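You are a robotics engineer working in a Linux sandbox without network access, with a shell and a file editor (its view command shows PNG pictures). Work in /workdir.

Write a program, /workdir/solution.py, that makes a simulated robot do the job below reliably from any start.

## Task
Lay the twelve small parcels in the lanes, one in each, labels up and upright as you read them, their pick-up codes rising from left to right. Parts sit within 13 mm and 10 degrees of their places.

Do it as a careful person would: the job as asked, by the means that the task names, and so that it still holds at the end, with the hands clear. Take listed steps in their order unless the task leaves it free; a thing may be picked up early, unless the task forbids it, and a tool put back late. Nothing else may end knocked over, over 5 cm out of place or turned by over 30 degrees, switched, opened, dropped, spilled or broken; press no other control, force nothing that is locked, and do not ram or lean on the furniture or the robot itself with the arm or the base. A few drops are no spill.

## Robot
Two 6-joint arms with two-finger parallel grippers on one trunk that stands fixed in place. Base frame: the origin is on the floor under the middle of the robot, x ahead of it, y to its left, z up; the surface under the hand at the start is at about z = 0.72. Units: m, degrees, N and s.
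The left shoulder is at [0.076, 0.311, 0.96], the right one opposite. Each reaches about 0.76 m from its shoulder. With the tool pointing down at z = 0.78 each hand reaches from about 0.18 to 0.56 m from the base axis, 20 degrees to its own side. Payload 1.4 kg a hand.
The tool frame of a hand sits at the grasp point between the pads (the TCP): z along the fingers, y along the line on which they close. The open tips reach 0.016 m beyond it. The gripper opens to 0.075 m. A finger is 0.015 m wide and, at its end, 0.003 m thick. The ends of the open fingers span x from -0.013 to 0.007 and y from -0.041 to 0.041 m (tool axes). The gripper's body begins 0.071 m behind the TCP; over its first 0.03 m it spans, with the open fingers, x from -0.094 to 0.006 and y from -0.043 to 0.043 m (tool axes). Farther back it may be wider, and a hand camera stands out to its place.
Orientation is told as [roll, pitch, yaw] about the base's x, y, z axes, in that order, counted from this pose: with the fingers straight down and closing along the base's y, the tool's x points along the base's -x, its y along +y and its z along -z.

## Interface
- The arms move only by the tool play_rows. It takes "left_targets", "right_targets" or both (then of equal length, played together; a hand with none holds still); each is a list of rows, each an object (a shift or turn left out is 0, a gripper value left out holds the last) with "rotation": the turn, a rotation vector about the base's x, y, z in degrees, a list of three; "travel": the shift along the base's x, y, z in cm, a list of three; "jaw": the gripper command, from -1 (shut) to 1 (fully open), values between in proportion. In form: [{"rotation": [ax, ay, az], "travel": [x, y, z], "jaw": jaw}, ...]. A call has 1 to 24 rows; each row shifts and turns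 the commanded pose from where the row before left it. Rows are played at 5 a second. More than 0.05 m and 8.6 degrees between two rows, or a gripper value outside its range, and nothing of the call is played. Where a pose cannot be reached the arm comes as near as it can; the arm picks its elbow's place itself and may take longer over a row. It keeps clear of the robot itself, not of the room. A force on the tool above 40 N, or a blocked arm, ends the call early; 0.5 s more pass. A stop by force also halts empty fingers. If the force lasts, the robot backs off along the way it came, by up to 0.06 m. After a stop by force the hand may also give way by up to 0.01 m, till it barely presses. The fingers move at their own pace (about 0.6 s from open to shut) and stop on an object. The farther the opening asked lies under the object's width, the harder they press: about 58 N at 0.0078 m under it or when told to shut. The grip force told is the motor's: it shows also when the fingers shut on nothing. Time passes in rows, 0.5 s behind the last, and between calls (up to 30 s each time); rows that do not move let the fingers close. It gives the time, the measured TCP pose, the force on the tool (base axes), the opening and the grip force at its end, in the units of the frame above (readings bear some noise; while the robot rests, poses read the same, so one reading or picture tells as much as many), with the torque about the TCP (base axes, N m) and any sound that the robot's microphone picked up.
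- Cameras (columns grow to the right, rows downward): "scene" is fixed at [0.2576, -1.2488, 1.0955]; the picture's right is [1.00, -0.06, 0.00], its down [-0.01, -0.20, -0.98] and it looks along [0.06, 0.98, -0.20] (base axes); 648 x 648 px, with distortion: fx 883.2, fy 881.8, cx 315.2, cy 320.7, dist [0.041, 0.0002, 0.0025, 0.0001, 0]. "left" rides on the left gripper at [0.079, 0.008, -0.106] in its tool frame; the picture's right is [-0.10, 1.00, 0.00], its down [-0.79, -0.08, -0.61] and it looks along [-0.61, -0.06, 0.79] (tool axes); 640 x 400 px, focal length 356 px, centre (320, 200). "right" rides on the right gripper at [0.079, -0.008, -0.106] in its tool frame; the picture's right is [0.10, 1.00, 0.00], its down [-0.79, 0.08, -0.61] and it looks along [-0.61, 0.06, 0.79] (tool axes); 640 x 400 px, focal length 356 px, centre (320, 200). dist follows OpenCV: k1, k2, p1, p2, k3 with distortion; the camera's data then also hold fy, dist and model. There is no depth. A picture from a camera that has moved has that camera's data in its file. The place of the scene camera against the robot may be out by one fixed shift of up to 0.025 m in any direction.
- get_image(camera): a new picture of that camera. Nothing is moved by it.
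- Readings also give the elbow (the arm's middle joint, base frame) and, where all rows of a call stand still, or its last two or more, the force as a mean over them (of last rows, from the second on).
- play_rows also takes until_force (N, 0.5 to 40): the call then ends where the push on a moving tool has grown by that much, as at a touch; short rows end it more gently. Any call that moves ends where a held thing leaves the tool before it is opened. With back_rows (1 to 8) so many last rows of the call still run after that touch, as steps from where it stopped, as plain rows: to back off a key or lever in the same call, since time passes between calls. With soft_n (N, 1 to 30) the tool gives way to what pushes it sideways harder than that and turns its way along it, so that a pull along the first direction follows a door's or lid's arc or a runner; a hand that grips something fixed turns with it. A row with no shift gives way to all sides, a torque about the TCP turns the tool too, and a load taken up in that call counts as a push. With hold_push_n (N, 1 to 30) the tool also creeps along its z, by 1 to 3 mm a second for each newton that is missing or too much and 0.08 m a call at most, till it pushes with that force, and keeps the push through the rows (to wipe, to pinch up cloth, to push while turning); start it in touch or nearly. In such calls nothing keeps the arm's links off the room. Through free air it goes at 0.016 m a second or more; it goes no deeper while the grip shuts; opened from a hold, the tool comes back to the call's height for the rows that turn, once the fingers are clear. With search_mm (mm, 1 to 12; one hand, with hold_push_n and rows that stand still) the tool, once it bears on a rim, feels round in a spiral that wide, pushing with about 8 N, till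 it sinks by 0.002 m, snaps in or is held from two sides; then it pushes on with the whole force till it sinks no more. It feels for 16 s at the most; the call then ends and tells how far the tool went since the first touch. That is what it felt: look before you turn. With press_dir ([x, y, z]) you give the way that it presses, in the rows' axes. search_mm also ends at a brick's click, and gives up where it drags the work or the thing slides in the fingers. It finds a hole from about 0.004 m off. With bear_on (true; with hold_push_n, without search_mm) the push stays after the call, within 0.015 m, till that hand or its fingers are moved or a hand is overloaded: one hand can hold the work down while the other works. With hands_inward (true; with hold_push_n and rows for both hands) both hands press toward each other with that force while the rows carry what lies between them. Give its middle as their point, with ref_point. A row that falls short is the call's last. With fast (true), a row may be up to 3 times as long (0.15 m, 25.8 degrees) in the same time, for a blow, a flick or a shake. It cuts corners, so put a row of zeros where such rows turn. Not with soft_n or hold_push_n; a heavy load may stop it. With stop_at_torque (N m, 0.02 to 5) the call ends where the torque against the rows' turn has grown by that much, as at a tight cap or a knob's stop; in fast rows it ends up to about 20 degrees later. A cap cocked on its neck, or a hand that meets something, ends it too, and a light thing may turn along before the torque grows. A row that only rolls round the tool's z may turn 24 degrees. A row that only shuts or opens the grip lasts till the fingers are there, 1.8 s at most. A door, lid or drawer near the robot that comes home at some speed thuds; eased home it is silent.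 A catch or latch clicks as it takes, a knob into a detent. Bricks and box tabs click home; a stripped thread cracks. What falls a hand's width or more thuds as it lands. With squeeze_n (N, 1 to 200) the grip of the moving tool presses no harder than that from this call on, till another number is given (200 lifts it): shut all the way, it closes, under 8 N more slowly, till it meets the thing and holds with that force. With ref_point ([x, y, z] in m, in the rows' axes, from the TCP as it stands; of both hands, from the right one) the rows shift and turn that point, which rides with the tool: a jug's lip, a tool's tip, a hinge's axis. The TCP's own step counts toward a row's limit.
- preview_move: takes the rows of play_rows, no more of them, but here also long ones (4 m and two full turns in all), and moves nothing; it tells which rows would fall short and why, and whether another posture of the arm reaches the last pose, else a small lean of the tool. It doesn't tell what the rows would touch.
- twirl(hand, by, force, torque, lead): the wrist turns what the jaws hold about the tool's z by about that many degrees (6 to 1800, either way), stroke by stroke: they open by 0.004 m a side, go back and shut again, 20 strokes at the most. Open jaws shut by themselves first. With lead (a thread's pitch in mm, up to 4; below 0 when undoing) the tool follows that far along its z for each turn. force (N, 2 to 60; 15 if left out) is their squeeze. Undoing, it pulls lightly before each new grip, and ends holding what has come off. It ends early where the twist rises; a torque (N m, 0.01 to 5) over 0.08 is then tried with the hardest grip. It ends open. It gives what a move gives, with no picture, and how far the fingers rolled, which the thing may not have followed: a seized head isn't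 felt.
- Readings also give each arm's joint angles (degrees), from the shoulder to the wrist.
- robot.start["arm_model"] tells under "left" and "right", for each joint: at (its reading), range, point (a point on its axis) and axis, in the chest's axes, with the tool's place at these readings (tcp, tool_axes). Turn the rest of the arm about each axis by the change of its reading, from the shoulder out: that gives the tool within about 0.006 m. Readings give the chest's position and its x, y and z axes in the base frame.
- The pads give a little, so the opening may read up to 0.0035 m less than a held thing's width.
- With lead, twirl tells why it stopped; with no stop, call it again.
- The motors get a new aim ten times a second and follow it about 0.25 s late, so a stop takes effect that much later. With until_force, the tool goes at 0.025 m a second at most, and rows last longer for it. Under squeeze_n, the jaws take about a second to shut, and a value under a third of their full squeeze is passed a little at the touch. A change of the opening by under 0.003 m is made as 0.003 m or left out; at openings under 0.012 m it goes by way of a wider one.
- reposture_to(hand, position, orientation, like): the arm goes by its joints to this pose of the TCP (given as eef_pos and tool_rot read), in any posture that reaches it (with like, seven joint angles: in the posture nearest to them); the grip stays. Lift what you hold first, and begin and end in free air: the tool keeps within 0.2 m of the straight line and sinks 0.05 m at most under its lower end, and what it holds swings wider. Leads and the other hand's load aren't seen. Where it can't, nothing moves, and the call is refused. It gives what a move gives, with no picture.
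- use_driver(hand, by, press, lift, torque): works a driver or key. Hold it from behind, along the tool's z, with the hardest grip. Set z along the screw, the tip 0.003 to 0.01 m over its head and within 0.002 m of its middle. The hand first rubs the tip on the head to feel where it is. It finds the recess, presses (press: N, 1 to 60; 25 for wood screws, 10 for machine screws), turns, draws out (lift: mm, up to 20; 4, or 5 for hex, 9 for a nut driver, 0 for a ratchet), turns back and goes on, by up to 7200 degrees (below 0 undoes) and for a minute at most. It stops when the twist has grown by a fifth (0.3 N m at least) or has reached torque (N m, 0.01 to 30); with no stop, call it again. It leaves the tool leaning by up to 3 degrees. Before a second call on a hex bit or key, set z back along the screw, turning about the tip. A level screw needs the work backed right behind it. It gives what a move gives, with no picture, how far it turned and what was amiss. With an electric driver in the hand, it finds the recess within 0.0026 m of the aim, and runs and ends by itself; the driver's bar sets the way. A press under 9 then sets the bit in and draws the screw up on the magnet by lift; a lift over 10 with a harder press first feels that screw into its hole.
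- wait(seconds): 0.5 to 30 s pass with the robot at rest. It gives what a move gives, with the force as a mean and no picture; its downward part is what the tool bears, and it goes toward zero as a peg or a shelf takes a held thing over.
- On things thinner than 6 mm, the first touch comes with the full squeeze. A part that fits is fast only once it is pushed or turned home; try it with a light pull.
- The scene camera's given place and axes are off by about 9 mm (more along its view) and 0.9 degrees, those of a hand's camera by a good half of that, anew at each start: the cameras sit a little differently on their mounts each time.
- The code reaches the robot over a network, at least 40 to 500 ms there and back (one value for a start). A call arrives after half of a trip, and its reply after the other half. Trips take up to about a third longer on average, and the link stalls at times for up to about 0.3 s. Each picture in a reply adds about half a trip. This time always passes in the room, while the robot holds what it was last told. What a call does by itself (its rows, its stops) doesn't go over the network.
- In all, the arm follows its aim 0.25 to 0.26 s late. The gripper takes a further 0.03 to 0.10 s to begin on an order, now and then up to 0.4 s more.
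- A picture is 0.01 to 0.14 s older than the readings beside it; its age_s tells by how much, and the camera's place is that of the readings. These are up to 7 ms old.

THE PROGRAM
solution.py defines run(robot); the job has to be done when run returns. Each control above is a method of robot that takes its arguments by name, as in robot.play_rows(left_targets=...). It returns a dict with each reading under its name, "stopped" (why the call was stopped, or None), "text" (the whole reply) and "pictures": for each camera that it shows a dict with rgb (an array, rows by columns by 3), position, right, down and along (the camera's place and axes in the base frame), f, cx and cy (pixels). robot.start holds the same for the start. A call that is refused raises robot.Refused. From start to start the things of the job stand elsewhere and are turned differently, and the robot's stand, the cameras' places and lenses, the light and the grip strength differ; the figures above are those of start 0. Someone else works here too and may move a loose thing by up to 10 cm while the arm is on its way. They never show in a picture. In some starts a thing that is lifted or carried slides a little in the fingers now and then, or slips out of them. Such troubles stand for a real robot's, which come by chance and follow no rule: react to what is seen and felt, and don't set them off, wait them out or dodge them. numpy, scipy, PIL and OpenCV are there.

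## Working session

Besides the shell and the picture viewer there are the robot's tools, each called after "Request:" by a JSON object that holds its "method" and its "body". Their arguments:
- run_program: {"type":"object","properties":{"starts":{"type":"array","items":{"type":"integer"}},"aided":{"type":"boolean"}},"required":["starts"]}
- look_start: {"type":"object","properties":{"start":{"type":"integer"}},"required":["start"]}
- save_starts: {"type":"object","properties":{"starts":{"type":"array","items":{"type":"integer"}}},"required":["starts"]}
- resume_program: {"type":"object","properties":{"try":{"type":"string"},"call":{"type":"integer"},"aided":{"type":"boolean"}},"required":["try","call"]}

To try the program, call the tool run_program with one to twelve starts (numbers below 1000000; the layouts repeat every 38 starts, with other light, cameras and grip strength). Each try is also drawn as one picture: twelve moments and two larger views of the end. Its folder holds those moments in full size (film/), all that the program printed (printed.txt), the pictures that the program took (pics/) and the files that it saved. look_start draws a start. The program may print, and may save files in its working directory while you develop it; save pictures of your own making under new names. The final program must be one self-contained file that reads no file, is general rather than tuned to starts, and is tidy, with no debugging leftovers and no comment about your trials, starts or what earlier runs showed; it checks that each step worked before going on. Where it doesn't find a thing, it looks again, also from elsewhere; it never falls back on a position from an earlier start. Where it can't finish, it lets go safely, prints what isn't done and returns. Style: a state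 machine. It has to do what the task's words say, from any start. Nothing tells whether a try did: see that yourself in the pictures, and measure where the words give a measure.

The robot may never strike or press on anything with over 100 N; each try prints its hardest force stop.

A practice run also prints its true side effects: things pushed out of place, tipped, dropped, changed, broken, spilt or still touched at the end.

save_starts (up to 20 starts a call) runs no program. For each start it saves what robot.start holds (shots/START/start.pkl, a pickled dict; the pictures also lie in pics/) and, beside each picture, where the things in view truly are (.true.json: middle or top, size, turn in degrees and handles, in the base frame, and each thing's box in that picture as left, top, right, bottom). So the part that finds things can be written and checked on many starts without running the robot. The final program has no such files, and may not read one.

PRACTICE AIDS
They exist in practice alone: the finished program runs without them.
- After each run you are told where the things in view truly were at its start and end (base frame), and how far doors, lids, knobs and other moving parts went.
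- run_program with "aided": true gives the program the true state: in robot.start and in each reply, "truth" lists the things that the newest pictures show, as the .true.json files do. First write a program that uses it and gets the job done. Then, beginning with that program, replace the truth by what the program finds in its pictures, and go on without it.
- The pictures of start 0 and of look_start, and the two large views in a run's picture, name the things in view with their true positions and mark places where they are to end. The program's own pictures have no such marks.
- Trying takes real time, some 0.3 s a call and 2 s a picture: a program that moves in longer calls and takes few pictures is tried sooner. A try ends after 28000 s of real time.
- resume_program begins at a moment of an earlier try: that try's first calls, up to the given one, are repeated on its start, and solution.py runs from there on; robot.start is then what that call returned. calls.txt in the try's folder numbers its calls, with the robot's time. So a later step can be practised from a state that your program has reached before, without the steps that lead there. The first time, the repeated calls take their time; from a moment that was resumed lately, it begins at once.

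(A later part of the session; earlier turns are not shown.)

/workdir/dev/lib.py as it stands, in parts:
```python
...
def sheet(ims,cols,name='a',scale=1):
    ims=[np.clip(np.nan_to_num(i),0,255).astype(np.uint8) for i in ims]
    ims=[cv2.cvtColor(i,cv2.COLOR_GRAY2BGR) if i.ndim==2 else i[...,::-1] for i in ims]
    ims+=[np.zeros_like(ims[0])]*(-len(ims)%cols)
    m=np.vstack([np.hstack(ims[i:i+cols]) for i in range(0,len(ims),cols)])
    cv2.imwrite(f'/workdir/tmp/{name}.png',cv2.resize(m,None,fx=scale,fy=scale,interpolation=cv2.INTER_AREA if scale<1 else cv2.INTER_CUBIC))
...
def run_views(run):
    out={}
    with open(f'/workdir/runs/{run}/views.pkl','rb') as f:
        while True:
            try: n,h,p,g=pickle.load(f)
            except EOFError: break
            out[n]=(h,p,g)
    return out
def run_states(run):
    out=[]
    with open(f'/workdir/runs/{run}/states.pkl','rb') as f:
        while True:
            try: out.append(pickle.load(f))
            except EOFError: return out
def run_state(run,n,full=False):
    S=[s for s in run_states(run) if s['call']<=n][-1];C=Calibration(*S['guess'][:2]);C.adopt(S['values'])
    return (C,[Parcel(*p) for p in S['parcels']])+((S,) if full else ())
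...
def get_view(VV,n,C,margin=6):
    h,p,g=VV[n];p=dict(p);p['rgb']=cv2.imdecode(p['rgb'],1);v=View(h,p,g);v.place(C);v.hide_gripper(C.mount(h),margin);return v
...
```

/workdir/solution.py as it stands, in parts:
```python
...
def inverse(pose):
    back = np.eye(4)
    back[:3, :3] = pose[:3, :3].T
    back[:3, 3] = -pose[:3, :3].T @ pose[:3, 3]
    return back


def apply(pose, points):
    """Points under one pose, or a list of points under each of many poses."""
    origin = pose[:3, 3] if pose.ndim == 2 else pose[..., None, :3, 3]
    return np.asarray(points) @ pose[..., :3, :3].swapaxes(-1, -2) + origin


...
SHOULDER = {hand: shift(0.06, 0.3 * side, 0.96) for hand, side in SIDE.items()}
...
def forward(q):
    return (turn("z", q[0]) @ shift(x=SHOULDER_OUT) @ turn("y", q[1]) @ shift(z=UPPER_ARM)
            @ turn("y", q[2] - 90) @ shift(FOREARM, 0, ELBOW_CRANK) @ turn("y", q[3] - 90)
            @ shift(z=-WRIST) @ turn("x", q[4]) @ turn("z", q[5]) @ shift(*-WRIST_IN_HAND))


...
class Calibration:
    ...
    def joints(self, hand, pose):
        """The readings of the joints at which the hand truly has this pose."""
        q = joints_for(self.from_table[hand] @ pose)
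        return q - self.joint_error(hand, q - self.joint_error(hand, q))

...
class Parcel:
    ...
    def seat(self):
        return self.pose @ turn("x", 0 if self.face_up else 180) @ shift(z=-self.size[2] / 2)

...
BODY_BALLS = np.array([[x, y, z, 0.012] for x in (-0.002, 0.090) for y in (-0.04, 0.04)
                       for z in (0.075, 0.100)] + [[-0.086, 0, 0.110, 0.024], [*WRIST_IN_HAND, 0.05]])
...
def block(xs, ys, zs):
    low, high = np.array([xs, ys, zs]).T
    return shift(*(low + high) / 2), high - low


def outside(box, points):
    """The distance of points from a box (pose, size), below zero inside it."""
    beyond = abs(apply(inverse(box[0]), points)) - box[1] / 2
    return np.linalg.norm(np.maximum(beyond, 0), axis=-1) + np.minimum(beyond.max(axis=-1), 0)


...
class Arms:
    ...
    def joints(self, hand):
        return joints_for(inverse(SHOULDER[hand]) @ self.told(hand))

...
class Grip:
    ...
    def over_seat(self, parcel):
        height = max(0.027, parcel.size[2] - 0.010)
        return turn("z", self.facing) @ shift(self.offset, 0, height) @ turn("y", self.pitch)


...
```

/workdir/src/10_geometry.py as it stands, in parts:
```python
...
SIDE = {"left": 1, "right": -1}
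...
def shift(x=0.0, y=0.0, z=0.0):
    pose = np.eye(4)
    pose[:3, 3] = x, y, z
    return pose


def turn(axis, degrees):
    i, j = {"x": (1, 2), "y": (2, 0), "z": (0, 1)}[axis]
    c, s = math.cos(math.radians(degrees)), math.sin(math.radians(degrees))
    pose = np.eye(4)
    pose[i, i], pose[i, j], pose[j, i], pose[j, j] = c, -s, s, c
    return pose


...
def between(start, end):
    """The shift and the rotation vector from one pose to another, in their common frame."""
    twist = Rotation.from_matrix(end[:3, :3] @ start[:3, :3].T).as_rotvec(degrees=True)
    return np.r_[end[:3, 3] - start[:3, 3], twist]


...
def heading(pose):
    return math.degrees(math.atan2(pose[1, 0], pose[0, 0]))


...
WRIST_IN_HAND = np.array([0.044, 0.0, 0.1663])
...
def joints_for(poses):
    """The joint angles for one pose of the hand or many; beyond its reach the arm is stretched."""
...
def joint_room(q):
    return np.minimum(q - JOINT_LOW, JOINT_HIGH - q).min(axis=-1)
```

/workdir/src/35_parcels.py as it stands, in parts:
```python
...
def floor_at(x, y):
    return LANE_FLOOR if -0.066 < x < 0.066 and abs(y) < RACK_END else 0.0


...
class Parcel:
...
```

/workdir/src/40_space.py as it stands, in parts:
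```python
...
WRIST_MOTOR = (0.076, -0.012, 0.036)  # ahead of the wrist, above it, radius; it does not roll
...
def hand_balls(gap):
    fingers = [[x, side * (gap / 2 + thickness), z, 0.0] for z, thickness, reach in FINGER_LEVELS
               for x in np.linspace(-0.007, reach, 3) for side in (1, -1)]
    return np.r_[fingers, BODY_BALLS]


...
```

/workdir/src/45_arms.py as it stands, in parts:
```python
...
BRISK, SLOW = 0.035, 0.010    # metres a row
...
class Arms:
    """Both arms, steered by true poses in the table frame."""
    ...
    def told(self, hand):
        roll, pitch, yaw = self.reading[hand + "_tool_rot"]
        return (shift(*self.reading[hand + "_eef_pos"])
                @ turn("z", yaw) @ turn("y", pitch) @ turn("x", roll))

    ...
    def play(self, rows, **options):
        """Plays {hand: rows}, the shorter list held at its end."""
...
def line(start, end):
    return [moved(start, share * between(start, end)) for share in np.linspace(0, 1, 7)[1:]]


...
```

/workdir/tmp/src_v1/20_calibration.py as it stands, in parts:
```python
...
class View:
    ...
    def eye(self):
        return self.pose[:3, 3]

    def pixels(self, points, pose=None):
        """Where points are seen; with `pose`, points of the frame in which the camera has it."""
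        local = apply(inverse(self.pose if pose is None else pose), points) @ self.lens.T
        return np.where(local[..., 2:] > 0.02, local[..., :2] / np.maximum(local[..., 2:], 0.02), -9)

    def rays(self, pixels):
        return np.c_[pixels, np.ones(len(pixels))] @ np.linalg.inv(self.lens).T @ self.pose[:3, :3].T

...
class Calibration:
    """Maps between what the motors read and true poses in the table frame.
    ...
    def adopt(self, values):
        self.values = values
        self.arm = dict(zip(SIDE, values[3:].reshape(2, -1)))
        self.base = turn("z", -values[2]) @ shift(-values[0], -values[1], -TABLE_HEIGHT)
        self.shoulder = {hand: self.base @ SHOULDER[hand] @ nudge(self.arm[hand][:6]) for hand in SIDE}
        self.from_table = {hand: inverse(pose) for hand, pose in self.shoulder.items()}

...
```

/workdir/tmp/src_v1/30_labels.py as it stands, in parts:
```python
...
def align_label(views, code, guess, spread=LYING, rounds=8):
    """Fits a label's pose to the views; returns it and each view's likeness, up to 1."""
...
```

View /workdir/tmp/a.png

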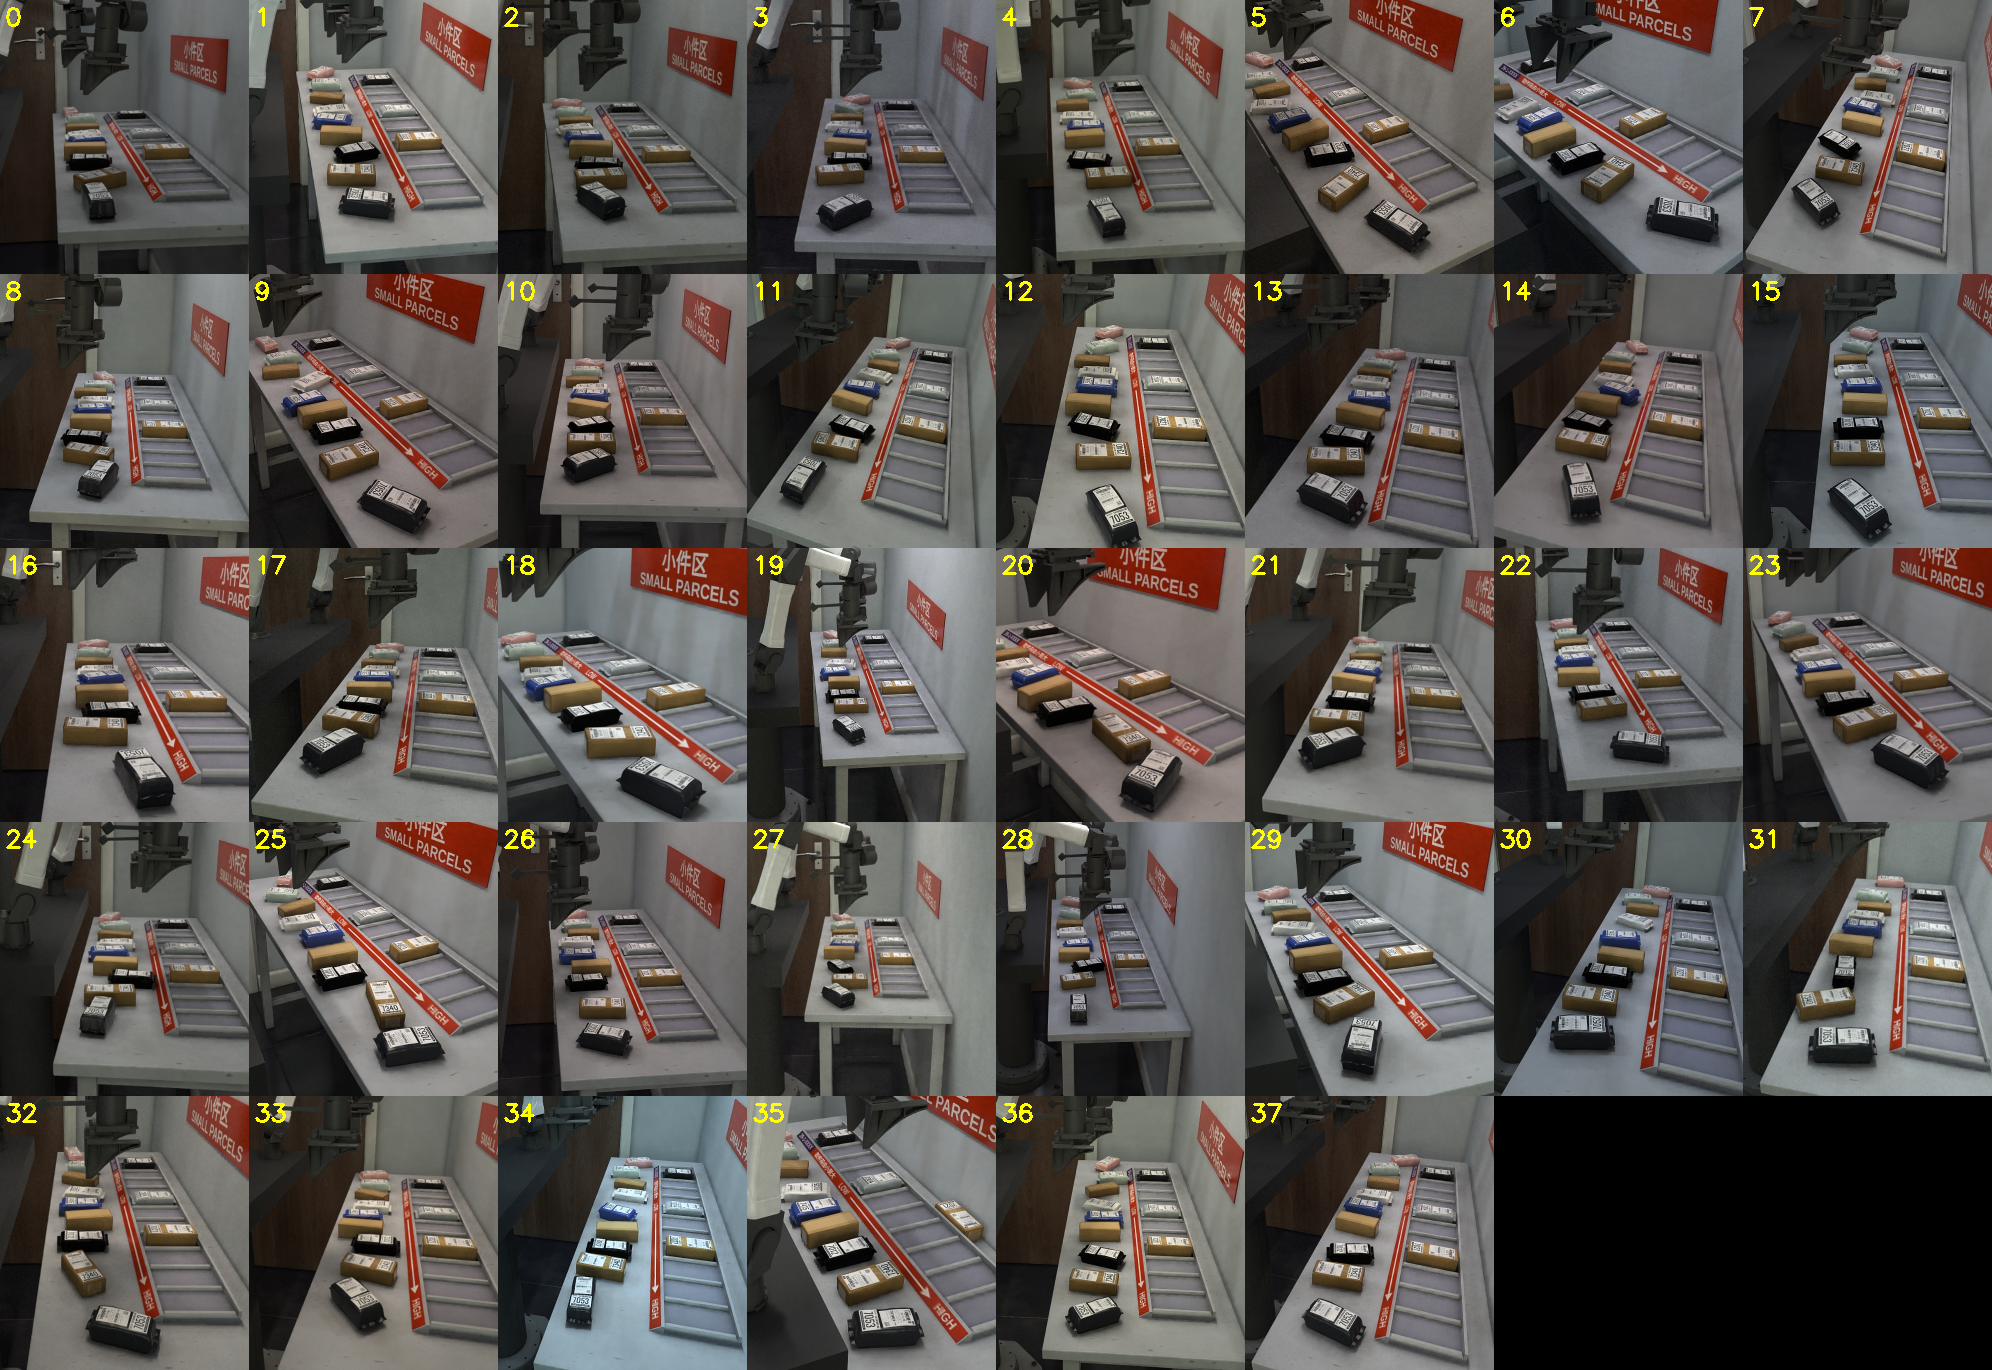

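```bash
cd /workdir && python - <<'E'
import sys; sys.path.insert(0,'dev')
from lib import *
run='010_start35';VV=run_views(run);C,P=run_state(run,89);ims=[]
for n in [k for k in VV if 3<k<90 or 247<k<344]:
    v=get_view(VV,n,C);px=v.pixels(np.array([[0.097,-0.165,0.036]]))[0]
    if 60<px[0]<580 and 20<px[1]<330:
        im=v.rgb.copy()
        for x,c in ((.125,(0,255,0)),(.145,(0,255,255))):
            for y in np.arange(-.5,.3,.02):
                q=v.pixels(np.array([[x,y,0]]))[0].astype(int);cv2.circle(im,tuple(q.tolist()),1,c,-1)
        cv2.putText(im,str(n),(5,390),0,.7,(255,255,0),2);ims.append(im);print(n,v.hand,v.eye)
sheet(ims[:6],2,scale=1.3)
E
```

```text
15 right [-0.11 -0.16  0.31]
22 right [-0.1  -0.12  0.27]
30 right [-0.21 -0.21  0.34]
33 right [-0.18 -0.32  0.32]
41 right [-0.21 -0.29  0.23]
48 left [-0.18  0.34  0.32]
50 left [-0.18  0.34  0.32]
65 right [-0.1  -0.36  0.25]
67 left [-0.09  0.18  0.31]
69 left [-0.09  0.18  0.31]
71 left [-0.09  0.18  0.31]
73 right [-0.18 -0.4   0.29]
75 left [-0.14  0.2   0.29]
77 left [-0.14  0.2   0.29]
79 left [-0.14  0.2   0.29]
84 right [-0.08 -0.03  0.17]
86 right [-0.08 -0.03  0.17]
88 right [-0.08 -0.2   0.23]
256 right [-0.1  -0.14  0.31]
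258 right [-0.1  -0.14  0.31]
260 right [-0.1  -0.14  0.31]
269 right [-0.12 -0.1   0.25]
275 right [-0.21 -0.2   0.34]
283 right [-0.18 -0.3   0.32]
291 right [-0.2  -0.28  0.23]
301 left [-0.18  0.35  0.32]
303 left [-0.18  0.35  0.32]
305 left [-0.18  0.35  0.32]
327 right [-0.1  -0.36  0.25]
329 left [-0.09  0.19  0.31]
331 left [-0.09  0.19  0.31]
333 left [-0.09  0.19  0.31]
335 right [-0.17 -0.39  0.29]
337 left [-0.14  0.21  0.29]
341 right [-0.08 -0.04  0.17]
343 right [-0.08 -0.21  0.23]
```

View /workdir/tmp/a.png

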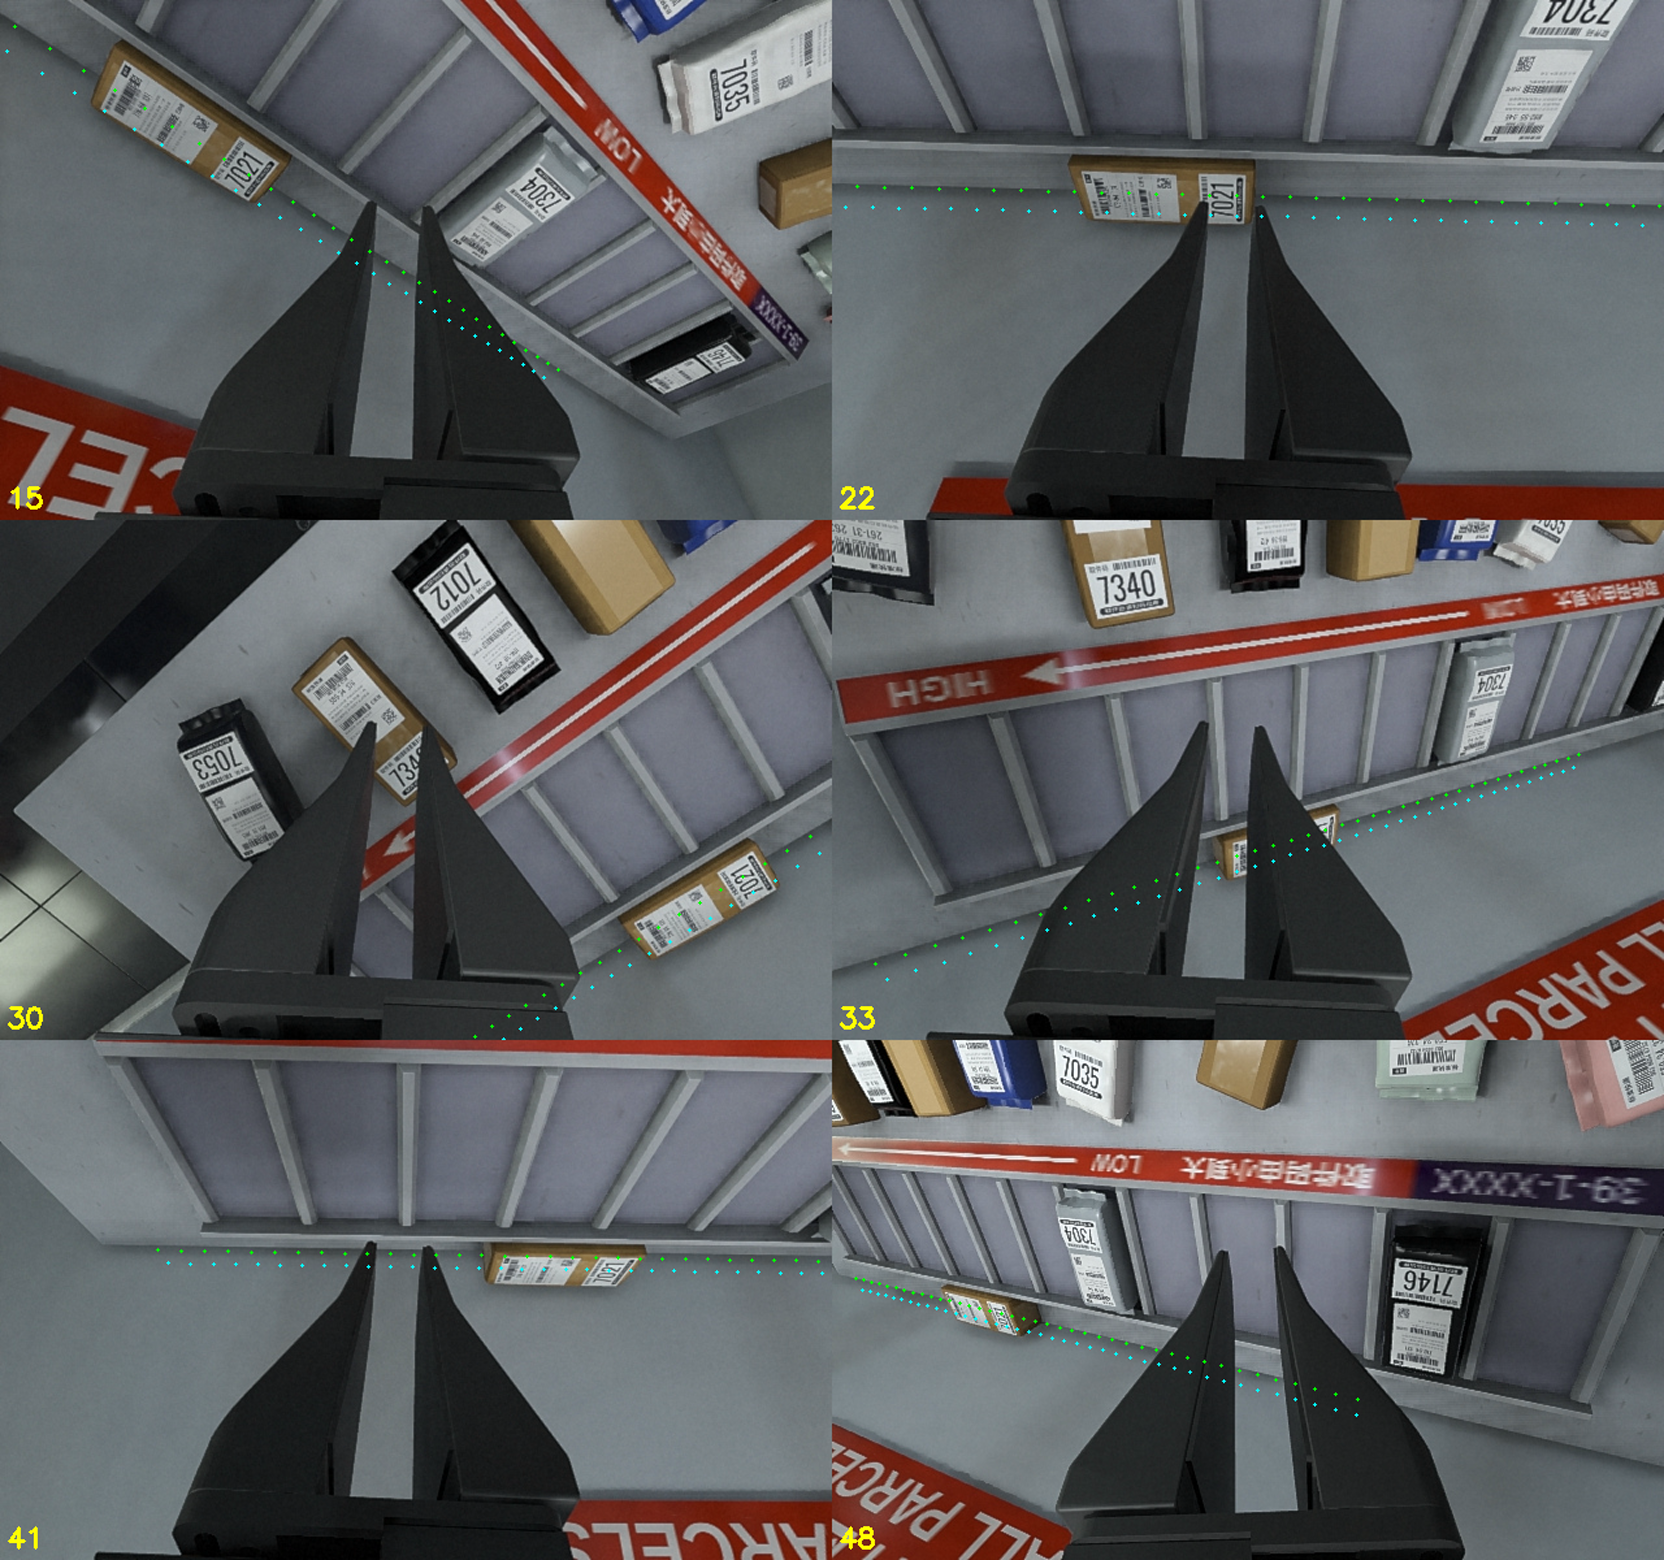

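```bash
cd /workdir && python - <<'E'
import sys; sys.path.insert(0,'dev')
from lib import *
for run in ('010_start35','010_start28','010_start24'):
  VV=run_views(run);C,P=run_state(run,100);L=[]
  for n in [k for k in VV if k<400]:
    v=get_view(VV,n,C)
    col=cv2.GaussianBlur(v.rgb.astype(np.float32),(3,3),0);red=(col[...,0]-col[...,1])/(col.sum(2)+20)>.26
    px=np.argwhere(red)[:,::-1];r=v.rays(px);k=r[:,0]>.1;px,r=px[k],r[k]
    pt=v.eye+r*((.13-v.eye[0])/r[:,:1]);k=pt[:,2]>.1
    if k.sum()<3000: continue
    pt=pt[k];sl=(r[k,2]/r[k,0]);bins=np.round(pt[:,1]/.01)
    s=[sl[bins==b].min() for b in np.unique(bins) if (bins==b).sum()>30]
    s=np.array(s);m=np.median(s)
    if (abs(s-m)<.006).mean()>.6: L.append((v.eye[0],v.eye[2],m))
  L=np.array(L);A=np.c_[np.ones(len(L)),-L[:,2]];b=L[:,1]-L[:,2]*L[:,0]
  sol=np.linalg.lstsq(A,b,rcond=None)[0];print(run,len(L),'z,x',sol*1e3,'res',np.std(A@sol-b)*1e3,L[:,2].min(),L[:,2].max())
E
```

```text
010_start35 54 z,x [197.42 131.21] res 1.7527690705725798 -0.4866006953957487 0.14387096551698864
010_start28 24 z,x [197.02 131.67] res 1.9948876615672353 -0.49162709619286693 0.14798520144028682
010_start24 13 z,x [195.21 136.34] res 1.5526502894055423 -0.556017762972471 -0.10023455474264366
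```

```bash
cd /workdir && grep -h "body" runs/010_*/notes.txt | cut -c1-170 | sort | uniq -c | sort -rn | head -3; grep -n -B6 "body" runs/010_start28/notes.txt | grep -v sway | cut -c1-200 | head -24; python - <<'E'
import sys; sys.path.insert(0,'dev')
from lib import *
stand=block((-0.3,0.155),(-0.45,0.45),(0,0.855))
C,P,S=run_state('010_start35',372,True);p=P[S['chosen']];g=Grip(*S['grip']);pose=p.seat@g.over_seat(p)
q=C.joints(g.hand,pose);nom=SHOULDER[g.hand]@forward(q);true=inverse(C.base)@pose
for T in (true,nom): print(T[:3,3],apply(T,BODY_BALLS[-2,:3]),outside(stand,apply(T,BODY_BALLS[:,:3]))-BODY_BALLS[:,3])
print(q)
E
ls dev/*.py tmp/*.py 2>/dev/null | tr '\n' ' '; grep -l preview -r runs/*/solution.py
```

```text
      1    ! 99 None ["left hand out of reach, approached as far as the arm can: row 1 (row 1: the arm would meet the robot's body; short by 0.009 m and 0.0 degrees)"]
      1    ! 98 None ["left hand out of reach, approached as far as the arm can: row 1 (row 1: the arm would meet the robot's body; short by 0.009 m and 0.0 degrees)"]
      1    ! 97 None ["left hand out of reach, approached as far as the arm can: row 1 (row 1: the arm would meet the robot's body; short by 0.009 m and 0.0 degrees)"]
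93-  85  249  159.1 taken [ 2.2  0.1 -0.1 -0.2  0.2  0. ] 0.0497 0.0499
94-  88  260  167.4 ROUTE
95-  88  260  167.4 onward 2.7013 [-0.225  0.216  0.   ] 60.0
96-  88  260  167.4 SET_DOWN
98-  90  269  172.5 held [ 0.4  0.3  1.7  0.6 -0.3 -0.4] 0.0497
99:   ! 91 None ["left hand out of reach, approached as far as the arm can: row 7 (row 7: the arm would meet the robot's body; short by 0.003 m and 0.0 degrees)"]
100-  91  272  174.9   settle [ 2.7 -1.8  8.   0.1  0.1  0.2] 138.7025 [0.6, 0.2, 0.6]
101:   ! 92 None ["left hand out of reach, approached as far as the arm can: row 1 (row 1: the arm would meet the robot's body; short by 0.004 m and 0.0 degrees)"]
102-  92  274  175.7   settle [ 2.7 -1.8  8.   0.1  0.1  0.2] 138.7025 [0.5, 0.0, 0.7]
103:   ! 93 None ["left hand out of reach, approached as far as the arm can: row 1 (row 1: the arm would meet the robot's body; short by 0.005 m and 0.0 degrees)"]
104-  93  275  176.5   settle [ 2.7 -1.7  8.   0.1  0.1  0.2] 138.719 [0.3, -0.7, 0.4]
105:   ! 94 None ["left hand out of reach, approached as far as the arm can: row 1 (row 1: the arm would meet the robot's body; short by 0.005 m and 0.0 degrees)"]
106-  94  277  177.4   settle [ 2.7 -1.7  8.   0.1  0.1  0.2] 138.719 [-0.7, -0.3, 0.0]
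107:   ! 95 None ["left hand out of reach, approached as far as the arm can: row 1 (row 1: the arm would meet the robot's body; short by 0.005 m and 0.0 degrees)"]
108:   ! 96 None ["left hand out of reach, approached as far as the arm can: row 1 (row 1: the arm would meet the robot's body; short by 0.009 m and 0.0 degrees)"]
109-  96  279  179.0   settle [ 8.3 -1.7 25.1  0.1  0.1  0.2] 138.7366 [-0.3, -0.7, 0.2]
110:   ! 97 None ["left hand out of reach, approached as far as the arm can: row 1 (row 1: the arm would meet the robot's body; short by 0.009 m and 0.0 degrees)"]
111-  97  280  179.8   settle [ 8.3 -1.7 25.1  0.1  0.1  0.2] 138.7366 [0.8, 0.3, -0.3]
112:   ! 98 None ["left hand out of reach, approached as far as the arm can: row 1 (row 1: the arm would meet the robot's body; short by 0.009 m and 0.0 degrees)"]
113-  98  281  180.7   settle [ 8.3 -1.7 25.1  0.1  0.1  0.2] 138.7366 [-0.9, -0.3, 1.0]
114:   ! 99 None ["left hand out of reach, approached as far as the arm can: row 1 (row 1: the arm would meet the robot's body; short by 0.009 m and 0.0 degrees)"]
115-  99  282  181.5   settle [ 8.3 -1.6 25.1  0.1  0.1  0.2] 138.7531 [-0.2, 0.6, 0.5]
116:   ! 100 None ["left hand out of reach, approached as far as the arm can: row 1 (row 1: the arm would meet the robot's body; short by 0.009 m and 0.0 degrees)"]
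[ 0.31 -0.13  0.75] [ 0.18 -0.13  0.81] [0.11 0.1  0.11 0.1  0.19 0.18 0.19 0.18 0.   0.08]
[ 0.31 -0.14  0.75] [ 0.18 -0.14  0.81] [0.11 0.1  0.11 0.09 0.19 0.18 0.19 0.18 0.   0.09]
[-63.75  56.08  74.62  34.32  22.63  63.81]
dev/base.py dev/build.py dev/collect.py dev/debug.py dev/errmodel.py dev/errmodel2.py dev/geom0.py dev/geom1.py dev/geom2.py dev/geom3.py dev/geom4.py dev/kin0.py dev/lib.py dev/sfm.py dev/show.py dev/t_cal.py dev/t_cover.py dev/t_cover2.py dev/t_cover3.py dev/t_dbg.py dev/t_find.py dev/t_fol.py dev/t_fol2.py dev/t_fol3.py dev/t_fol4.py dev/t_fol5.py dev/t_front.py dev/t_glyph.py dev/t_glyph2.py dev/t_lab.py dev/t_plan.py dev/t_spot.py dev/t_tip.py dev/t_tip2.py dev/t_x.py dev/truecam.py runs/004_start7/solution.py
runs/006_start6/solution.py
```

```bash
cd /workdir && cat > dev/t_z.py <<'E'
import sys; sys.path.insert(0,'/workdir/dev')
from lib import *
import collections
R=collections.defaultdict(list)
for run in ('010_start24','010_start7','010_start9','010_start26','010_start28'):
    VV=run_views(run);SS=run_states(run)
    first={p[3]:p[1][2] for p in [s for s in SS if s['parcels']][0]['parcels']}
    for s,nx in zip(SS,SS[1:]):
        if s['state'] not in('INSPECT','CHECK') or s['call']>440: continue
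        ns=[n for n in VV if s['call']<n<=nx['call']]
        if not ns: continue
        C=Calibration(*s['guess'][:2]);C.adopt(s['values']);p=Parcel(*nx['parcels'][s['chosen']])
        if p.code is None: continue
        v=get_view(VV,ns[-1],C);g=p.pose@p.label
        pose,l=align_label([v],p.code,g,np.array([.005,.005,.02,8,8,8]),rounds=14)
        if l[0]<.74: continue
        z=pose[2,3]-floor_at(*p.pose[:2,3]);e=between(np.eye(4),inverse(g)@pose)
        R[p.code].append((z*1e3,e[3],e[4],np.linalg.norm(v.eye-pose[:3,3])*1e3,l[0],first.get(p.code,np.nan)*1e3))
for c in sorted(R):
    a=np.array(R[c]);print(c,len(a),'z %.1f+-%.1f [%.1f %.1f] first %.1f+-%.1f roll %.1f+-%.1f [%.1f] pitch %.1f+-%.1f [%.1f %.1f] like %.2f'%(a[:,0].mean(),a[:,0].std(),a[:,0].min(),a[:,0].max(),a[:,5].mean(),a[:,5].std(),a[:,1].mean(),a[:,1].std(),abs(a[:,1]).max(),a[:,2].mean(),a[:,2].std(),a[:,2].min(),a[:,2].max(),a[:,4].min()))
E
python dev/t_z.py; python - <<'E'
import re,numpy as np,glob
for f in sorted(glob.glob('/workdir/runs/010_*/notes.txt')):
    L=[list(map(float,re.findall(r'-?\d+\.\d*',l.split('sway')[1]))) for l in open(f) if 'sway' in l]
    a=np.array(L);n=np.linalg.norm(a[:,:3],axis=1);print(f[-20:],len(a),np.percentile(n,[50,90,95,98,100]).round(1),a[n>2.2].tolist()[:5])
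E
```

```text
(7, 0, 1, 2) 16 z 31.4+-0.8 [30.1 32.6] first 33.1+-0.8 roll -1.4+-0.4 [2.1] pitch 1.2+-0.9 [-1.2 2.1] like 0.90
(7, 0, 2, 1) 18 z 33.7+-0.7 [32.5 34.9] first 36.2+-0.7 roll 0.5+-0.2 [0.8] pitch 0.5+-0.2 [0.1 1.1] like 0.89
(7, 0, 3, 5) 16 z 26.7+-0.4 [25.9 27.6] first 29.2+-0.3 roll -0.6+-0.3 [1.1] pitch 2.5+-2.3 [-1.1 5.0] like 0.89
(7, 0, 5, 3) 12 z 39.3+-0.7 [38.2 40.3] first 41.5+-2.2 roll -0.4+-0.5 [1.0] pitch -2.9+-1.7 [-5.6 1.0] like 0.89
(7, 1, 0, 2) 16 z 29.1+-0.7 [28.0 31.1] first nan+-nan roll 0.1+-0.3 [0.4] pitch 1.4+-0.3 [0.9 2.2] like 0.91
(7, 1, 2, 0) 8 z 34.4+-0.7 [33.2 35.5] first 36.3+-0.2 roll -0.2+-0.4 [1.0] pitch 1.5+-1.0 [-0.3 2.4] like 0.91
(7, 1, 4, 6) 12 z 28.5+-1.1 [27.1 30.9] first 28.9+-2.9 roll 1.3+-0.2 [1.6] pitch 2.0+-0.3 [1.5 2.7] like 0.88
(7, 2, 0, 8) 13 z 40.6+-0.6 [39.5 41.5] first nan+-nan roll -0.1+-0.2 [0.6] pitch 0.6+-0.3 [-0.1 1.3] like 0.85
(7, 2, 8, 0) 20 z 34.9+-0.7 [34.0 36.8] first 37.1+-0.3 roll -0.7+-0.2 [1.1] pitch -3.0+-0.6 [-4.4 -2.2] like 0.89
(7, 3, 0, 4) 11 z 27.3+-1.0 [25.7 28.9] first 28.4+-0.1 roll 0.1+-0.2 [0.4] pitch 0.6+-0.4 [-0.1 1.4] like 0.84
(7, 3, 4, 0) 17 z 30.8+-0.5 [30.0 31.9] first 35.1+-0.6 roll 0.4+-0.7 [1.9] pitch -0.1+-0.2 [-0.5 0.3] like 0.92
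(7, 4, 1, 5) 14 z 36.1+-1.0 [34.2 37.7] first 39.3+-0.6 roll -0.8+-1.2 [3.9] pitch -0.3+-0.6 [-2.2 0.4] like 0.87
10_start24/notes.txt 142 [0.9 1.2 1.3 1.5 1.7] []
10_start26/notes.txt 228 [0.8 1.3 1.3 1.5 1.9] []
10_start28/notes.txt 550 [0.8 1.2 1.3 1.5 2. ] []
10_start35/notes.txt 667 [1.2 1.5 1.5 1.6 2.6] [[1.4, -1.7, 0.3, 92.8079], [2.6, -0.3, -0.1, 73.2551]]
010_start7/notes.txt 187 [1.  1.4 1.4 1.6 1.8] []
010_start9/notes.txt 499 [0.8 1.2 1.3 1.6 2. ] []
```

```bash
cd /workdir && cat src/10_geometry.py src/20_calibration.py src/40_space.py src/45_arms.py > solution.py && cat >> solution.py <<'E'

import pickle
def note(*a): pass
def run(robot):
    A=Arms(robot);rng=np.random.default_rng(0);out=[]
    for h,s in SIDE.items():
        A.play({h:A.rows(h,[line(A.pose(h),shift(.33,.3*s,.2))],BRISK)})
    while len(out)<220:
        h=rng.choice(['left','right']);s=SIDE[h]
        T=shift(0.34,s*rng.uniform(-.05,.5),rng.uniform(.748,.80))@turn('z',rng.uniform(-110,110))@turn('y',rng.choice([24,12,0,-10,-18,-26,-34]))
        Ts=[shift(x=-d)@T for d in np.arange(0,.161,.02)]
        if joint_room(joints_for(inverse(SHOULDER[h])@np.array(Ts))).min()<2: continue
        rows=[];last=A.told(h)
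        for P in [shift(z=.1)@T]+Ts:
            st=between(last,P);last=P;rows.append({'travel':(100*st[:3]).tolist(),'rotation':st[3:].tolist()})
        try: t=robot.preview_move(**{h+'_targets':rows})['text']
        except robot.Refused as e: t='REF '+str(e)
        out.append((h,T,t))
    pickle.dump(out,open('probe.pkl','wb'))
    for o in out[:4]: print(o[2])
E
```

```text
(no output)
```

Request:
{"method": "run_program", "body": {"starts": [35]}}

```text
start 35: the program ran to its end; ended at 33 s after 222 calls; force stops 0; side effects: none; picture: runs/011_start35/film.png
truly, at the start (base frame, m): small parcel middle [0.289, -0.127, 0.737], turned -90.0 degrees; small parcel middle [0.567, -0.115, 0.738], turned 180.0 degrees; small parcel middle [0.291, 0.127, 0.734], turned 71.0 degrees; small parcel middle [0.275, -0.329, 0.741], turned -107.0 degrees; small parcel middle [0.281, 0.258, 0.735], turned 69.0 degrees; small parcel middle [0.304, 0.48, 0.738], turned -153.0 degrees; small parcel middle [0.47, 0.374, 0.747], turned -90.0 degrees; small parcel middle [0.287, -0.048, 0.741], turned 92.0 degrees; small parcel middle [0.279, 0.356, 0.739], turned -90.0 degrees; small parcel middle [0.47, 0.086, 0.746], turned -90.0 degrees; small parcel middle [0.3, -0.223, 0.737], turned 94.0 degrees; small parcel middle [0.282, 0.031, 0.739], turned -94.0 degrees
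truly, at the end (base frame, m): small parcel middle [0.289, -0.127, 0.737], turned -90.0 degrees; small parcel middle [0.567, -0.115, 0.738], turned 180.0 degrees; small parcel middle [0.291, 0.127, 0.734], turned 71.0 degrees; small parcel middle [0.275, -0.329, 0.741], turned -107.0 degrees; small parcel middle [0.281, 0.258, 0.735], turned 69.0 degrees; small parcel middle [0.304, 0.48, 0.738], turned -153.0 degrees; small parcel middle [0.47, 0.374, 0.747], turned -90.0 degrees; small parcel middle [0.287, -0.048, 0.741], turned 92.0 degrees; small parcel middle [0.279, 0.356, 0.739], turned -90.0 degrees; small parcel middle [0.47, 0.086, 0.746], turned -90.0 degrees; small parcel middle [0.3, -0.223, 0.737], turned 94.0 degrees; small parcel middle [0.282, 0.031, 0.739], turned -94.0 degrees
left hand would fall short: row 6, 7, 8, 9, 10 (row 6: the arm would meet the robot's body; short by 0.012 m and 0.0 degrees; no clear posture reaches the last pose from here; it does with the tool turned by [-29.0, -1.0, -9.0] degrees about the base axes)
right hand would fall short: row 9, 10 (row 9: the arm would meet the robot's body; short by 0.02 m and 0.0 degrees; no clear posture reaches the last pose from here; it does with the tool turned by [13.0, 6.0, -2.0] degrees about the base axes)
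left hand would fall short: row 8, 9, 10 (row 8: the arm would meet the robot's body; short by 0.017 m and 0.0 degrees; no clear posture reaches the last pose from here)
left hand would fall short: row 10 (row 10: the arm would meet the robot's body; short by 0.01 m and 0.0 degrees; no clear posture reaches the last pose from here)
```

```bash
cd /workdir && python - <<'E'
import sys,re; sys.path.insert(0,'dev')
from lib import *
O=pickle.load(open('runs/011_start35/probe.pkl','rb'));R=[]
stand=block((-0.3,0.155),(-0.45,0.45),(0,0.855))
def balls(h,T):
    q=joints_for(inverse(SHOULDER[h])@T);r=np.radians(q[5]);a,ab,rad=WRIST_MOTOR
    B=np.r_[hand_balls(.075)[-10:],[[*(WRIST_IN_HAND+[a*np.cos(r),-a*np.sin(r),ab]),rad]]]
    return apply(T,B[:,:3]),B[:,3],q
for h,T,t in O:
    m=re.search(r"row (\d+): the arm would meet the robot's body; short by ([\d.]+)",t)
    if m:
        k=int(m[1])-2
        if k<1: print('early',T[:3,3],heading(T),t[:100]);continue
        P=shift(x=-(k*.02-float(m[2])))@T;c,r,q=balls(h,P);g=outside(stand,c)-r;j=g.argmin()
        R.append((j,g[j]*1e3,*c[j]*1e3,heading(P),-np.degrees(np.arcsin(P[2,0])),q[2],SIDE[h]))
    else:
        P=shift(x=-.16)@T;c,r,q=balls(h,P);g=outside(stand,c)-r
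        if g.min()<0 : print('free',g.argmin(),g.min()*1e3,c[g.argmin()],t[:60])
R=np.array(R);R=R[np.lexsort((R[:,5],R[:,0]))]
np.set_printoptions(precision=0);print(len(R));print(R[::2])
E
```

```text
free 8 -4.822086708628694 [0.11 0.38 0.87] every row is in reach
free 2 -7.863042695584566 [ 0.15 -0.05  0.86] right hand would fall short: row 1, 9, 10 (row 1: joint 4 at
193
[[   0.   21.  187. -437.  864. -109.  -10.  143.   -1.]
 [   0.   24.  191. -381.  833.  -93.  -10.  152.   -1.]
 [   0.   23.  187.  232.  868.  -91.  -10.  152.    1.]
 [   0.   20.  187. -364.  854.  -86.  -34.  159.   -1.]
 [   0.   21.  188.  353.  823.  -81.   12.  157.    1.]
 [   0.   24.  189. -389.  866.  -81.   12.  141.   -1.]
 [   0.   22.  188.  283.  866.  -78.  -10.  155.    1.]
 [   0.   22.  189.  267.  848.  -69.   12.  148.    1.]
 [   0.   23.  186.   57.  870.  -66.  -10.  126.    1.]
 [   0.   20.  187.  339.  854.  -64.   -0.  154.    1.]
 [   0.   24.  191.  362.  858.  -57.   24.  147.    1.]
 [   0.   24.  191. -197.  837.  -56.   24.  147.   -1.]
 [   0.   17.  184.  404.  855.  -50.  -10.  150.    1.]
 [   0.   21.  184.  116.  871.  -33.   12.  130.    1.]
 [   0.    8.  175.  442.  854.  -29.  -18.  146.    1.]
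 [   0.   26.  193. -233.  850.  -27.   24.  139.   -1.]
 [   0.   20.  185.  -21.  865.  -23.   12.  111.   -1.]
 [   0.    6.  173.  441.  848.  -16.  -10.  145.    1.]
 [   1.   19.  186.  325.  847.  -84.  -26.  159.    1.]
 [   1.   15.  182.  343.  856.  -74.  -34.  158.    1.]
 [   2.   -6.  161. -441.  840.    3.  -34.  155.   -1.]
 [   2.   13.  173.   36.  873.   16.  -10.  116.   -1.]
 [   2.   18.  179.  143.  873.   32.   -0.  139.    1.]
 [   2.   26.  193.   67.  852.   32.   24.  122.    1.]
 [   2.   22.  189. -351.  835.   42.   24.  144.   -1.]
 [   2.   25.  188.  310.  872.   48.   12.  147.    1.]
 [   2.   23.  190.   99.  830.   51.   24.  136.    1.]
 [   2.    9.  172. -462.  838.   56.  -10.  144.   -1.]
 [   2.   24.  191.  306.  827.   59.   24.  145.    1.]
 [   2.   21.  188.  243.  852.   59.   12.  151.    1.]
 [   2.   23.  187.  -38.  869.   69.   -0.  114.   -1.]
 [   2.   20.  187. -439.  825.   71.   -0.  150.   -1.]
 [   2.   22.  189. -424.  853.   71.   24.  152.   -1.]
 [   2.   19.  186. -297.  860.   74.  -34.  159.   -1.]
 [   2.   23.  190.  -13.  859.   76.   12.   98.   -1.]
 [   2.   21.  188.  427.  844.   76.   12.  135.    1.]
 [   2.   22.  188.   23.  860.   79.   12.   86.   -1.]
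 [   2.   21.  187.  -77.  859.   86.  -26.  138.   -1.]
 [   2.   21.  188. -317.  849.   91.  -26.  157.   -1.]
 [   3.    2.  169. -448.  858.   45.  -34.  144.   -1.]
 [   4.   38.  178.   98.  899. -110.  -26.  145.    1.]
 [   4.   16.  183. -453.  812. -104.   24.  142.   -1.]
 [   4.   20.  187.  297.  837.  -94.   -0.  158.    1.]
 [   5.   10.  177.  -17.  806. -101.   24.  108.    1.]
 [   6.   21.  187.  440.  860.   95.   -0.  151.    1.]
 [   6.   26.  190.  360.  871.  103.  -34.  151.    1.]
 [   6.   24.  173.  481.  828.  108.   12.  143.    1.]
 [   7.   19.  186. -141.  850.   95.   12.  147.   -1.]
 [   7.   16.  183.  444.  845.  106.   24.  145.    1.]
 [   8.   16.  195.   94.  829.  -71.  -34.  132.    1.]
 [   8.   17.  194. -278.  867.  -70.  -10.  154.   -1.]
 [   8.    5.  184.  208.  817.  -66.  -26.  150.    1.]
 [   8.   -9.  169.  210.  859.  -55.  -18.  145.    1.]
 [   8.   14.  193. -120.  811.  -54.  -34.  149.   -1.]
 [   8.   -6.  158.  215.  872.  -52.  -18.  147.    1.]
 [   8.   14.  193.  -74.  824.  -49.  -26.  140.   -1.]
 [   8.   -1.  178.  409.  833.  -41.  -18.  155.    1.]
 [   8.   -6.  136. -304.  873.  -39.  -10.  156.   -1.]
 [   8.   10.  163.  -33.  888.  -37.   24.  131.   -1.]
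 [   8.    2.  181.  -60.  857.  -36.  -18.  134.   -1.]
 [   8.  -18.  125.  455.  859.  -34.  -18.  157.    1.]
 [   8.    1.  180.  106.  845.  -32.  -26.  131.    1.]
 [   8.   -2.  176. -364.  859.  -30.   -0.  137.   -1.]
 [   8.   -6.  118.  332.  873.  -26.  -10.  161.    1.]
 [   8.   -9.  169.  356.  862.  -24.  -18.  153.    1.]
 [   8.   11.  190.   43.  815.  -23.  -34.  109.   -1.]
 [   8.   10.  189.   51.  831.  -23.  -26.  106.   -1.]
 [   8.  -13.  114.  371.  866.  -22.  -18.  163.    1.]
 [   8.   -3.  175. -223.  860.  -18.  -26.  154.   -1.]
 [   8.   -6.  172. -255.  860.  -10.  -18.  151.   -1.]
 [   8.   -9.  168.  142.  863.   -9.  -18.  137.    1.]
 [   8.    7.  117. -265.  886.   -7.  -10.  157.   -1.]
 [   8.    1.  180.  321.  851.   -7.  -10.  146.    1.]
 [   8.    6.  185.    2.  832.   -5.  -34.  117.    1.]
 [   8.   10.   95.  374.  889.   -5.  -10.  159.    1.]
 [   8.    5.  184. -148.  839.    1.  -26.  142.   -1.]
 [   8.    6.  185.  -34.  854.    4.  -26.  119.   -1.]
 [   8.    5.  184. -422.  841.    5.  -18.  143.   -1.]
 [   8.   -1.  178.  125.  856.   14.  -18.  139.    1.]
 [   8.    6.  185. -147.  813.   15.  -34.  146.   -1.]
 [   8.    4.  183.  -23.  839.   16.  -18.  110.   -1.]
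 [   8.  -10.  167.  -85.  863.   18.   -0.  116.   -1.]
 [   8.   11.  190.   77.  818.   21.  -34.  137.    1.]
 [   8.   10.  189.   36.  812.   22.  -26.  127.    1.]
 [   8.   11.  190.  124.  811.   24.  -34.  147.    1.]
 [   8.    8.  122. -479.  870.   27.   -0.  149.   -1.]
 [   8.   13.  192.  -36.  805.   32.  -34.  113.    1.]
 [   8.   10.  189.  352.  842.   37.  -10.  142.    1.]
 [   8.   -2.  131. -128.  877.   38.  -18.  135.   -1.]
 [   8.   11.  190.   58.  835.   38.  -18.  135.    1.]
 [   8.   22.  173.  285.  898.   45.   24.  139.    1.]
 [   8.   13.  192.  355.  841.   50.  -26.  152.    1.]
 [   8.   -9.  168. -341.  862.   56.  -10.  157.   -1.]
 [   8.  -11.  168. -429.  853.   57.  -26.  159.   -1.]
 [   8.   -4.  175. -145.  845.   60.  -10.  128.   -1.]
 [   8.    9.  188.  140.  852.   62.  -10.  154.    1.]
 [   8.   -7.  170.  392.  864.   75.  -10.  142.    1.]]
```

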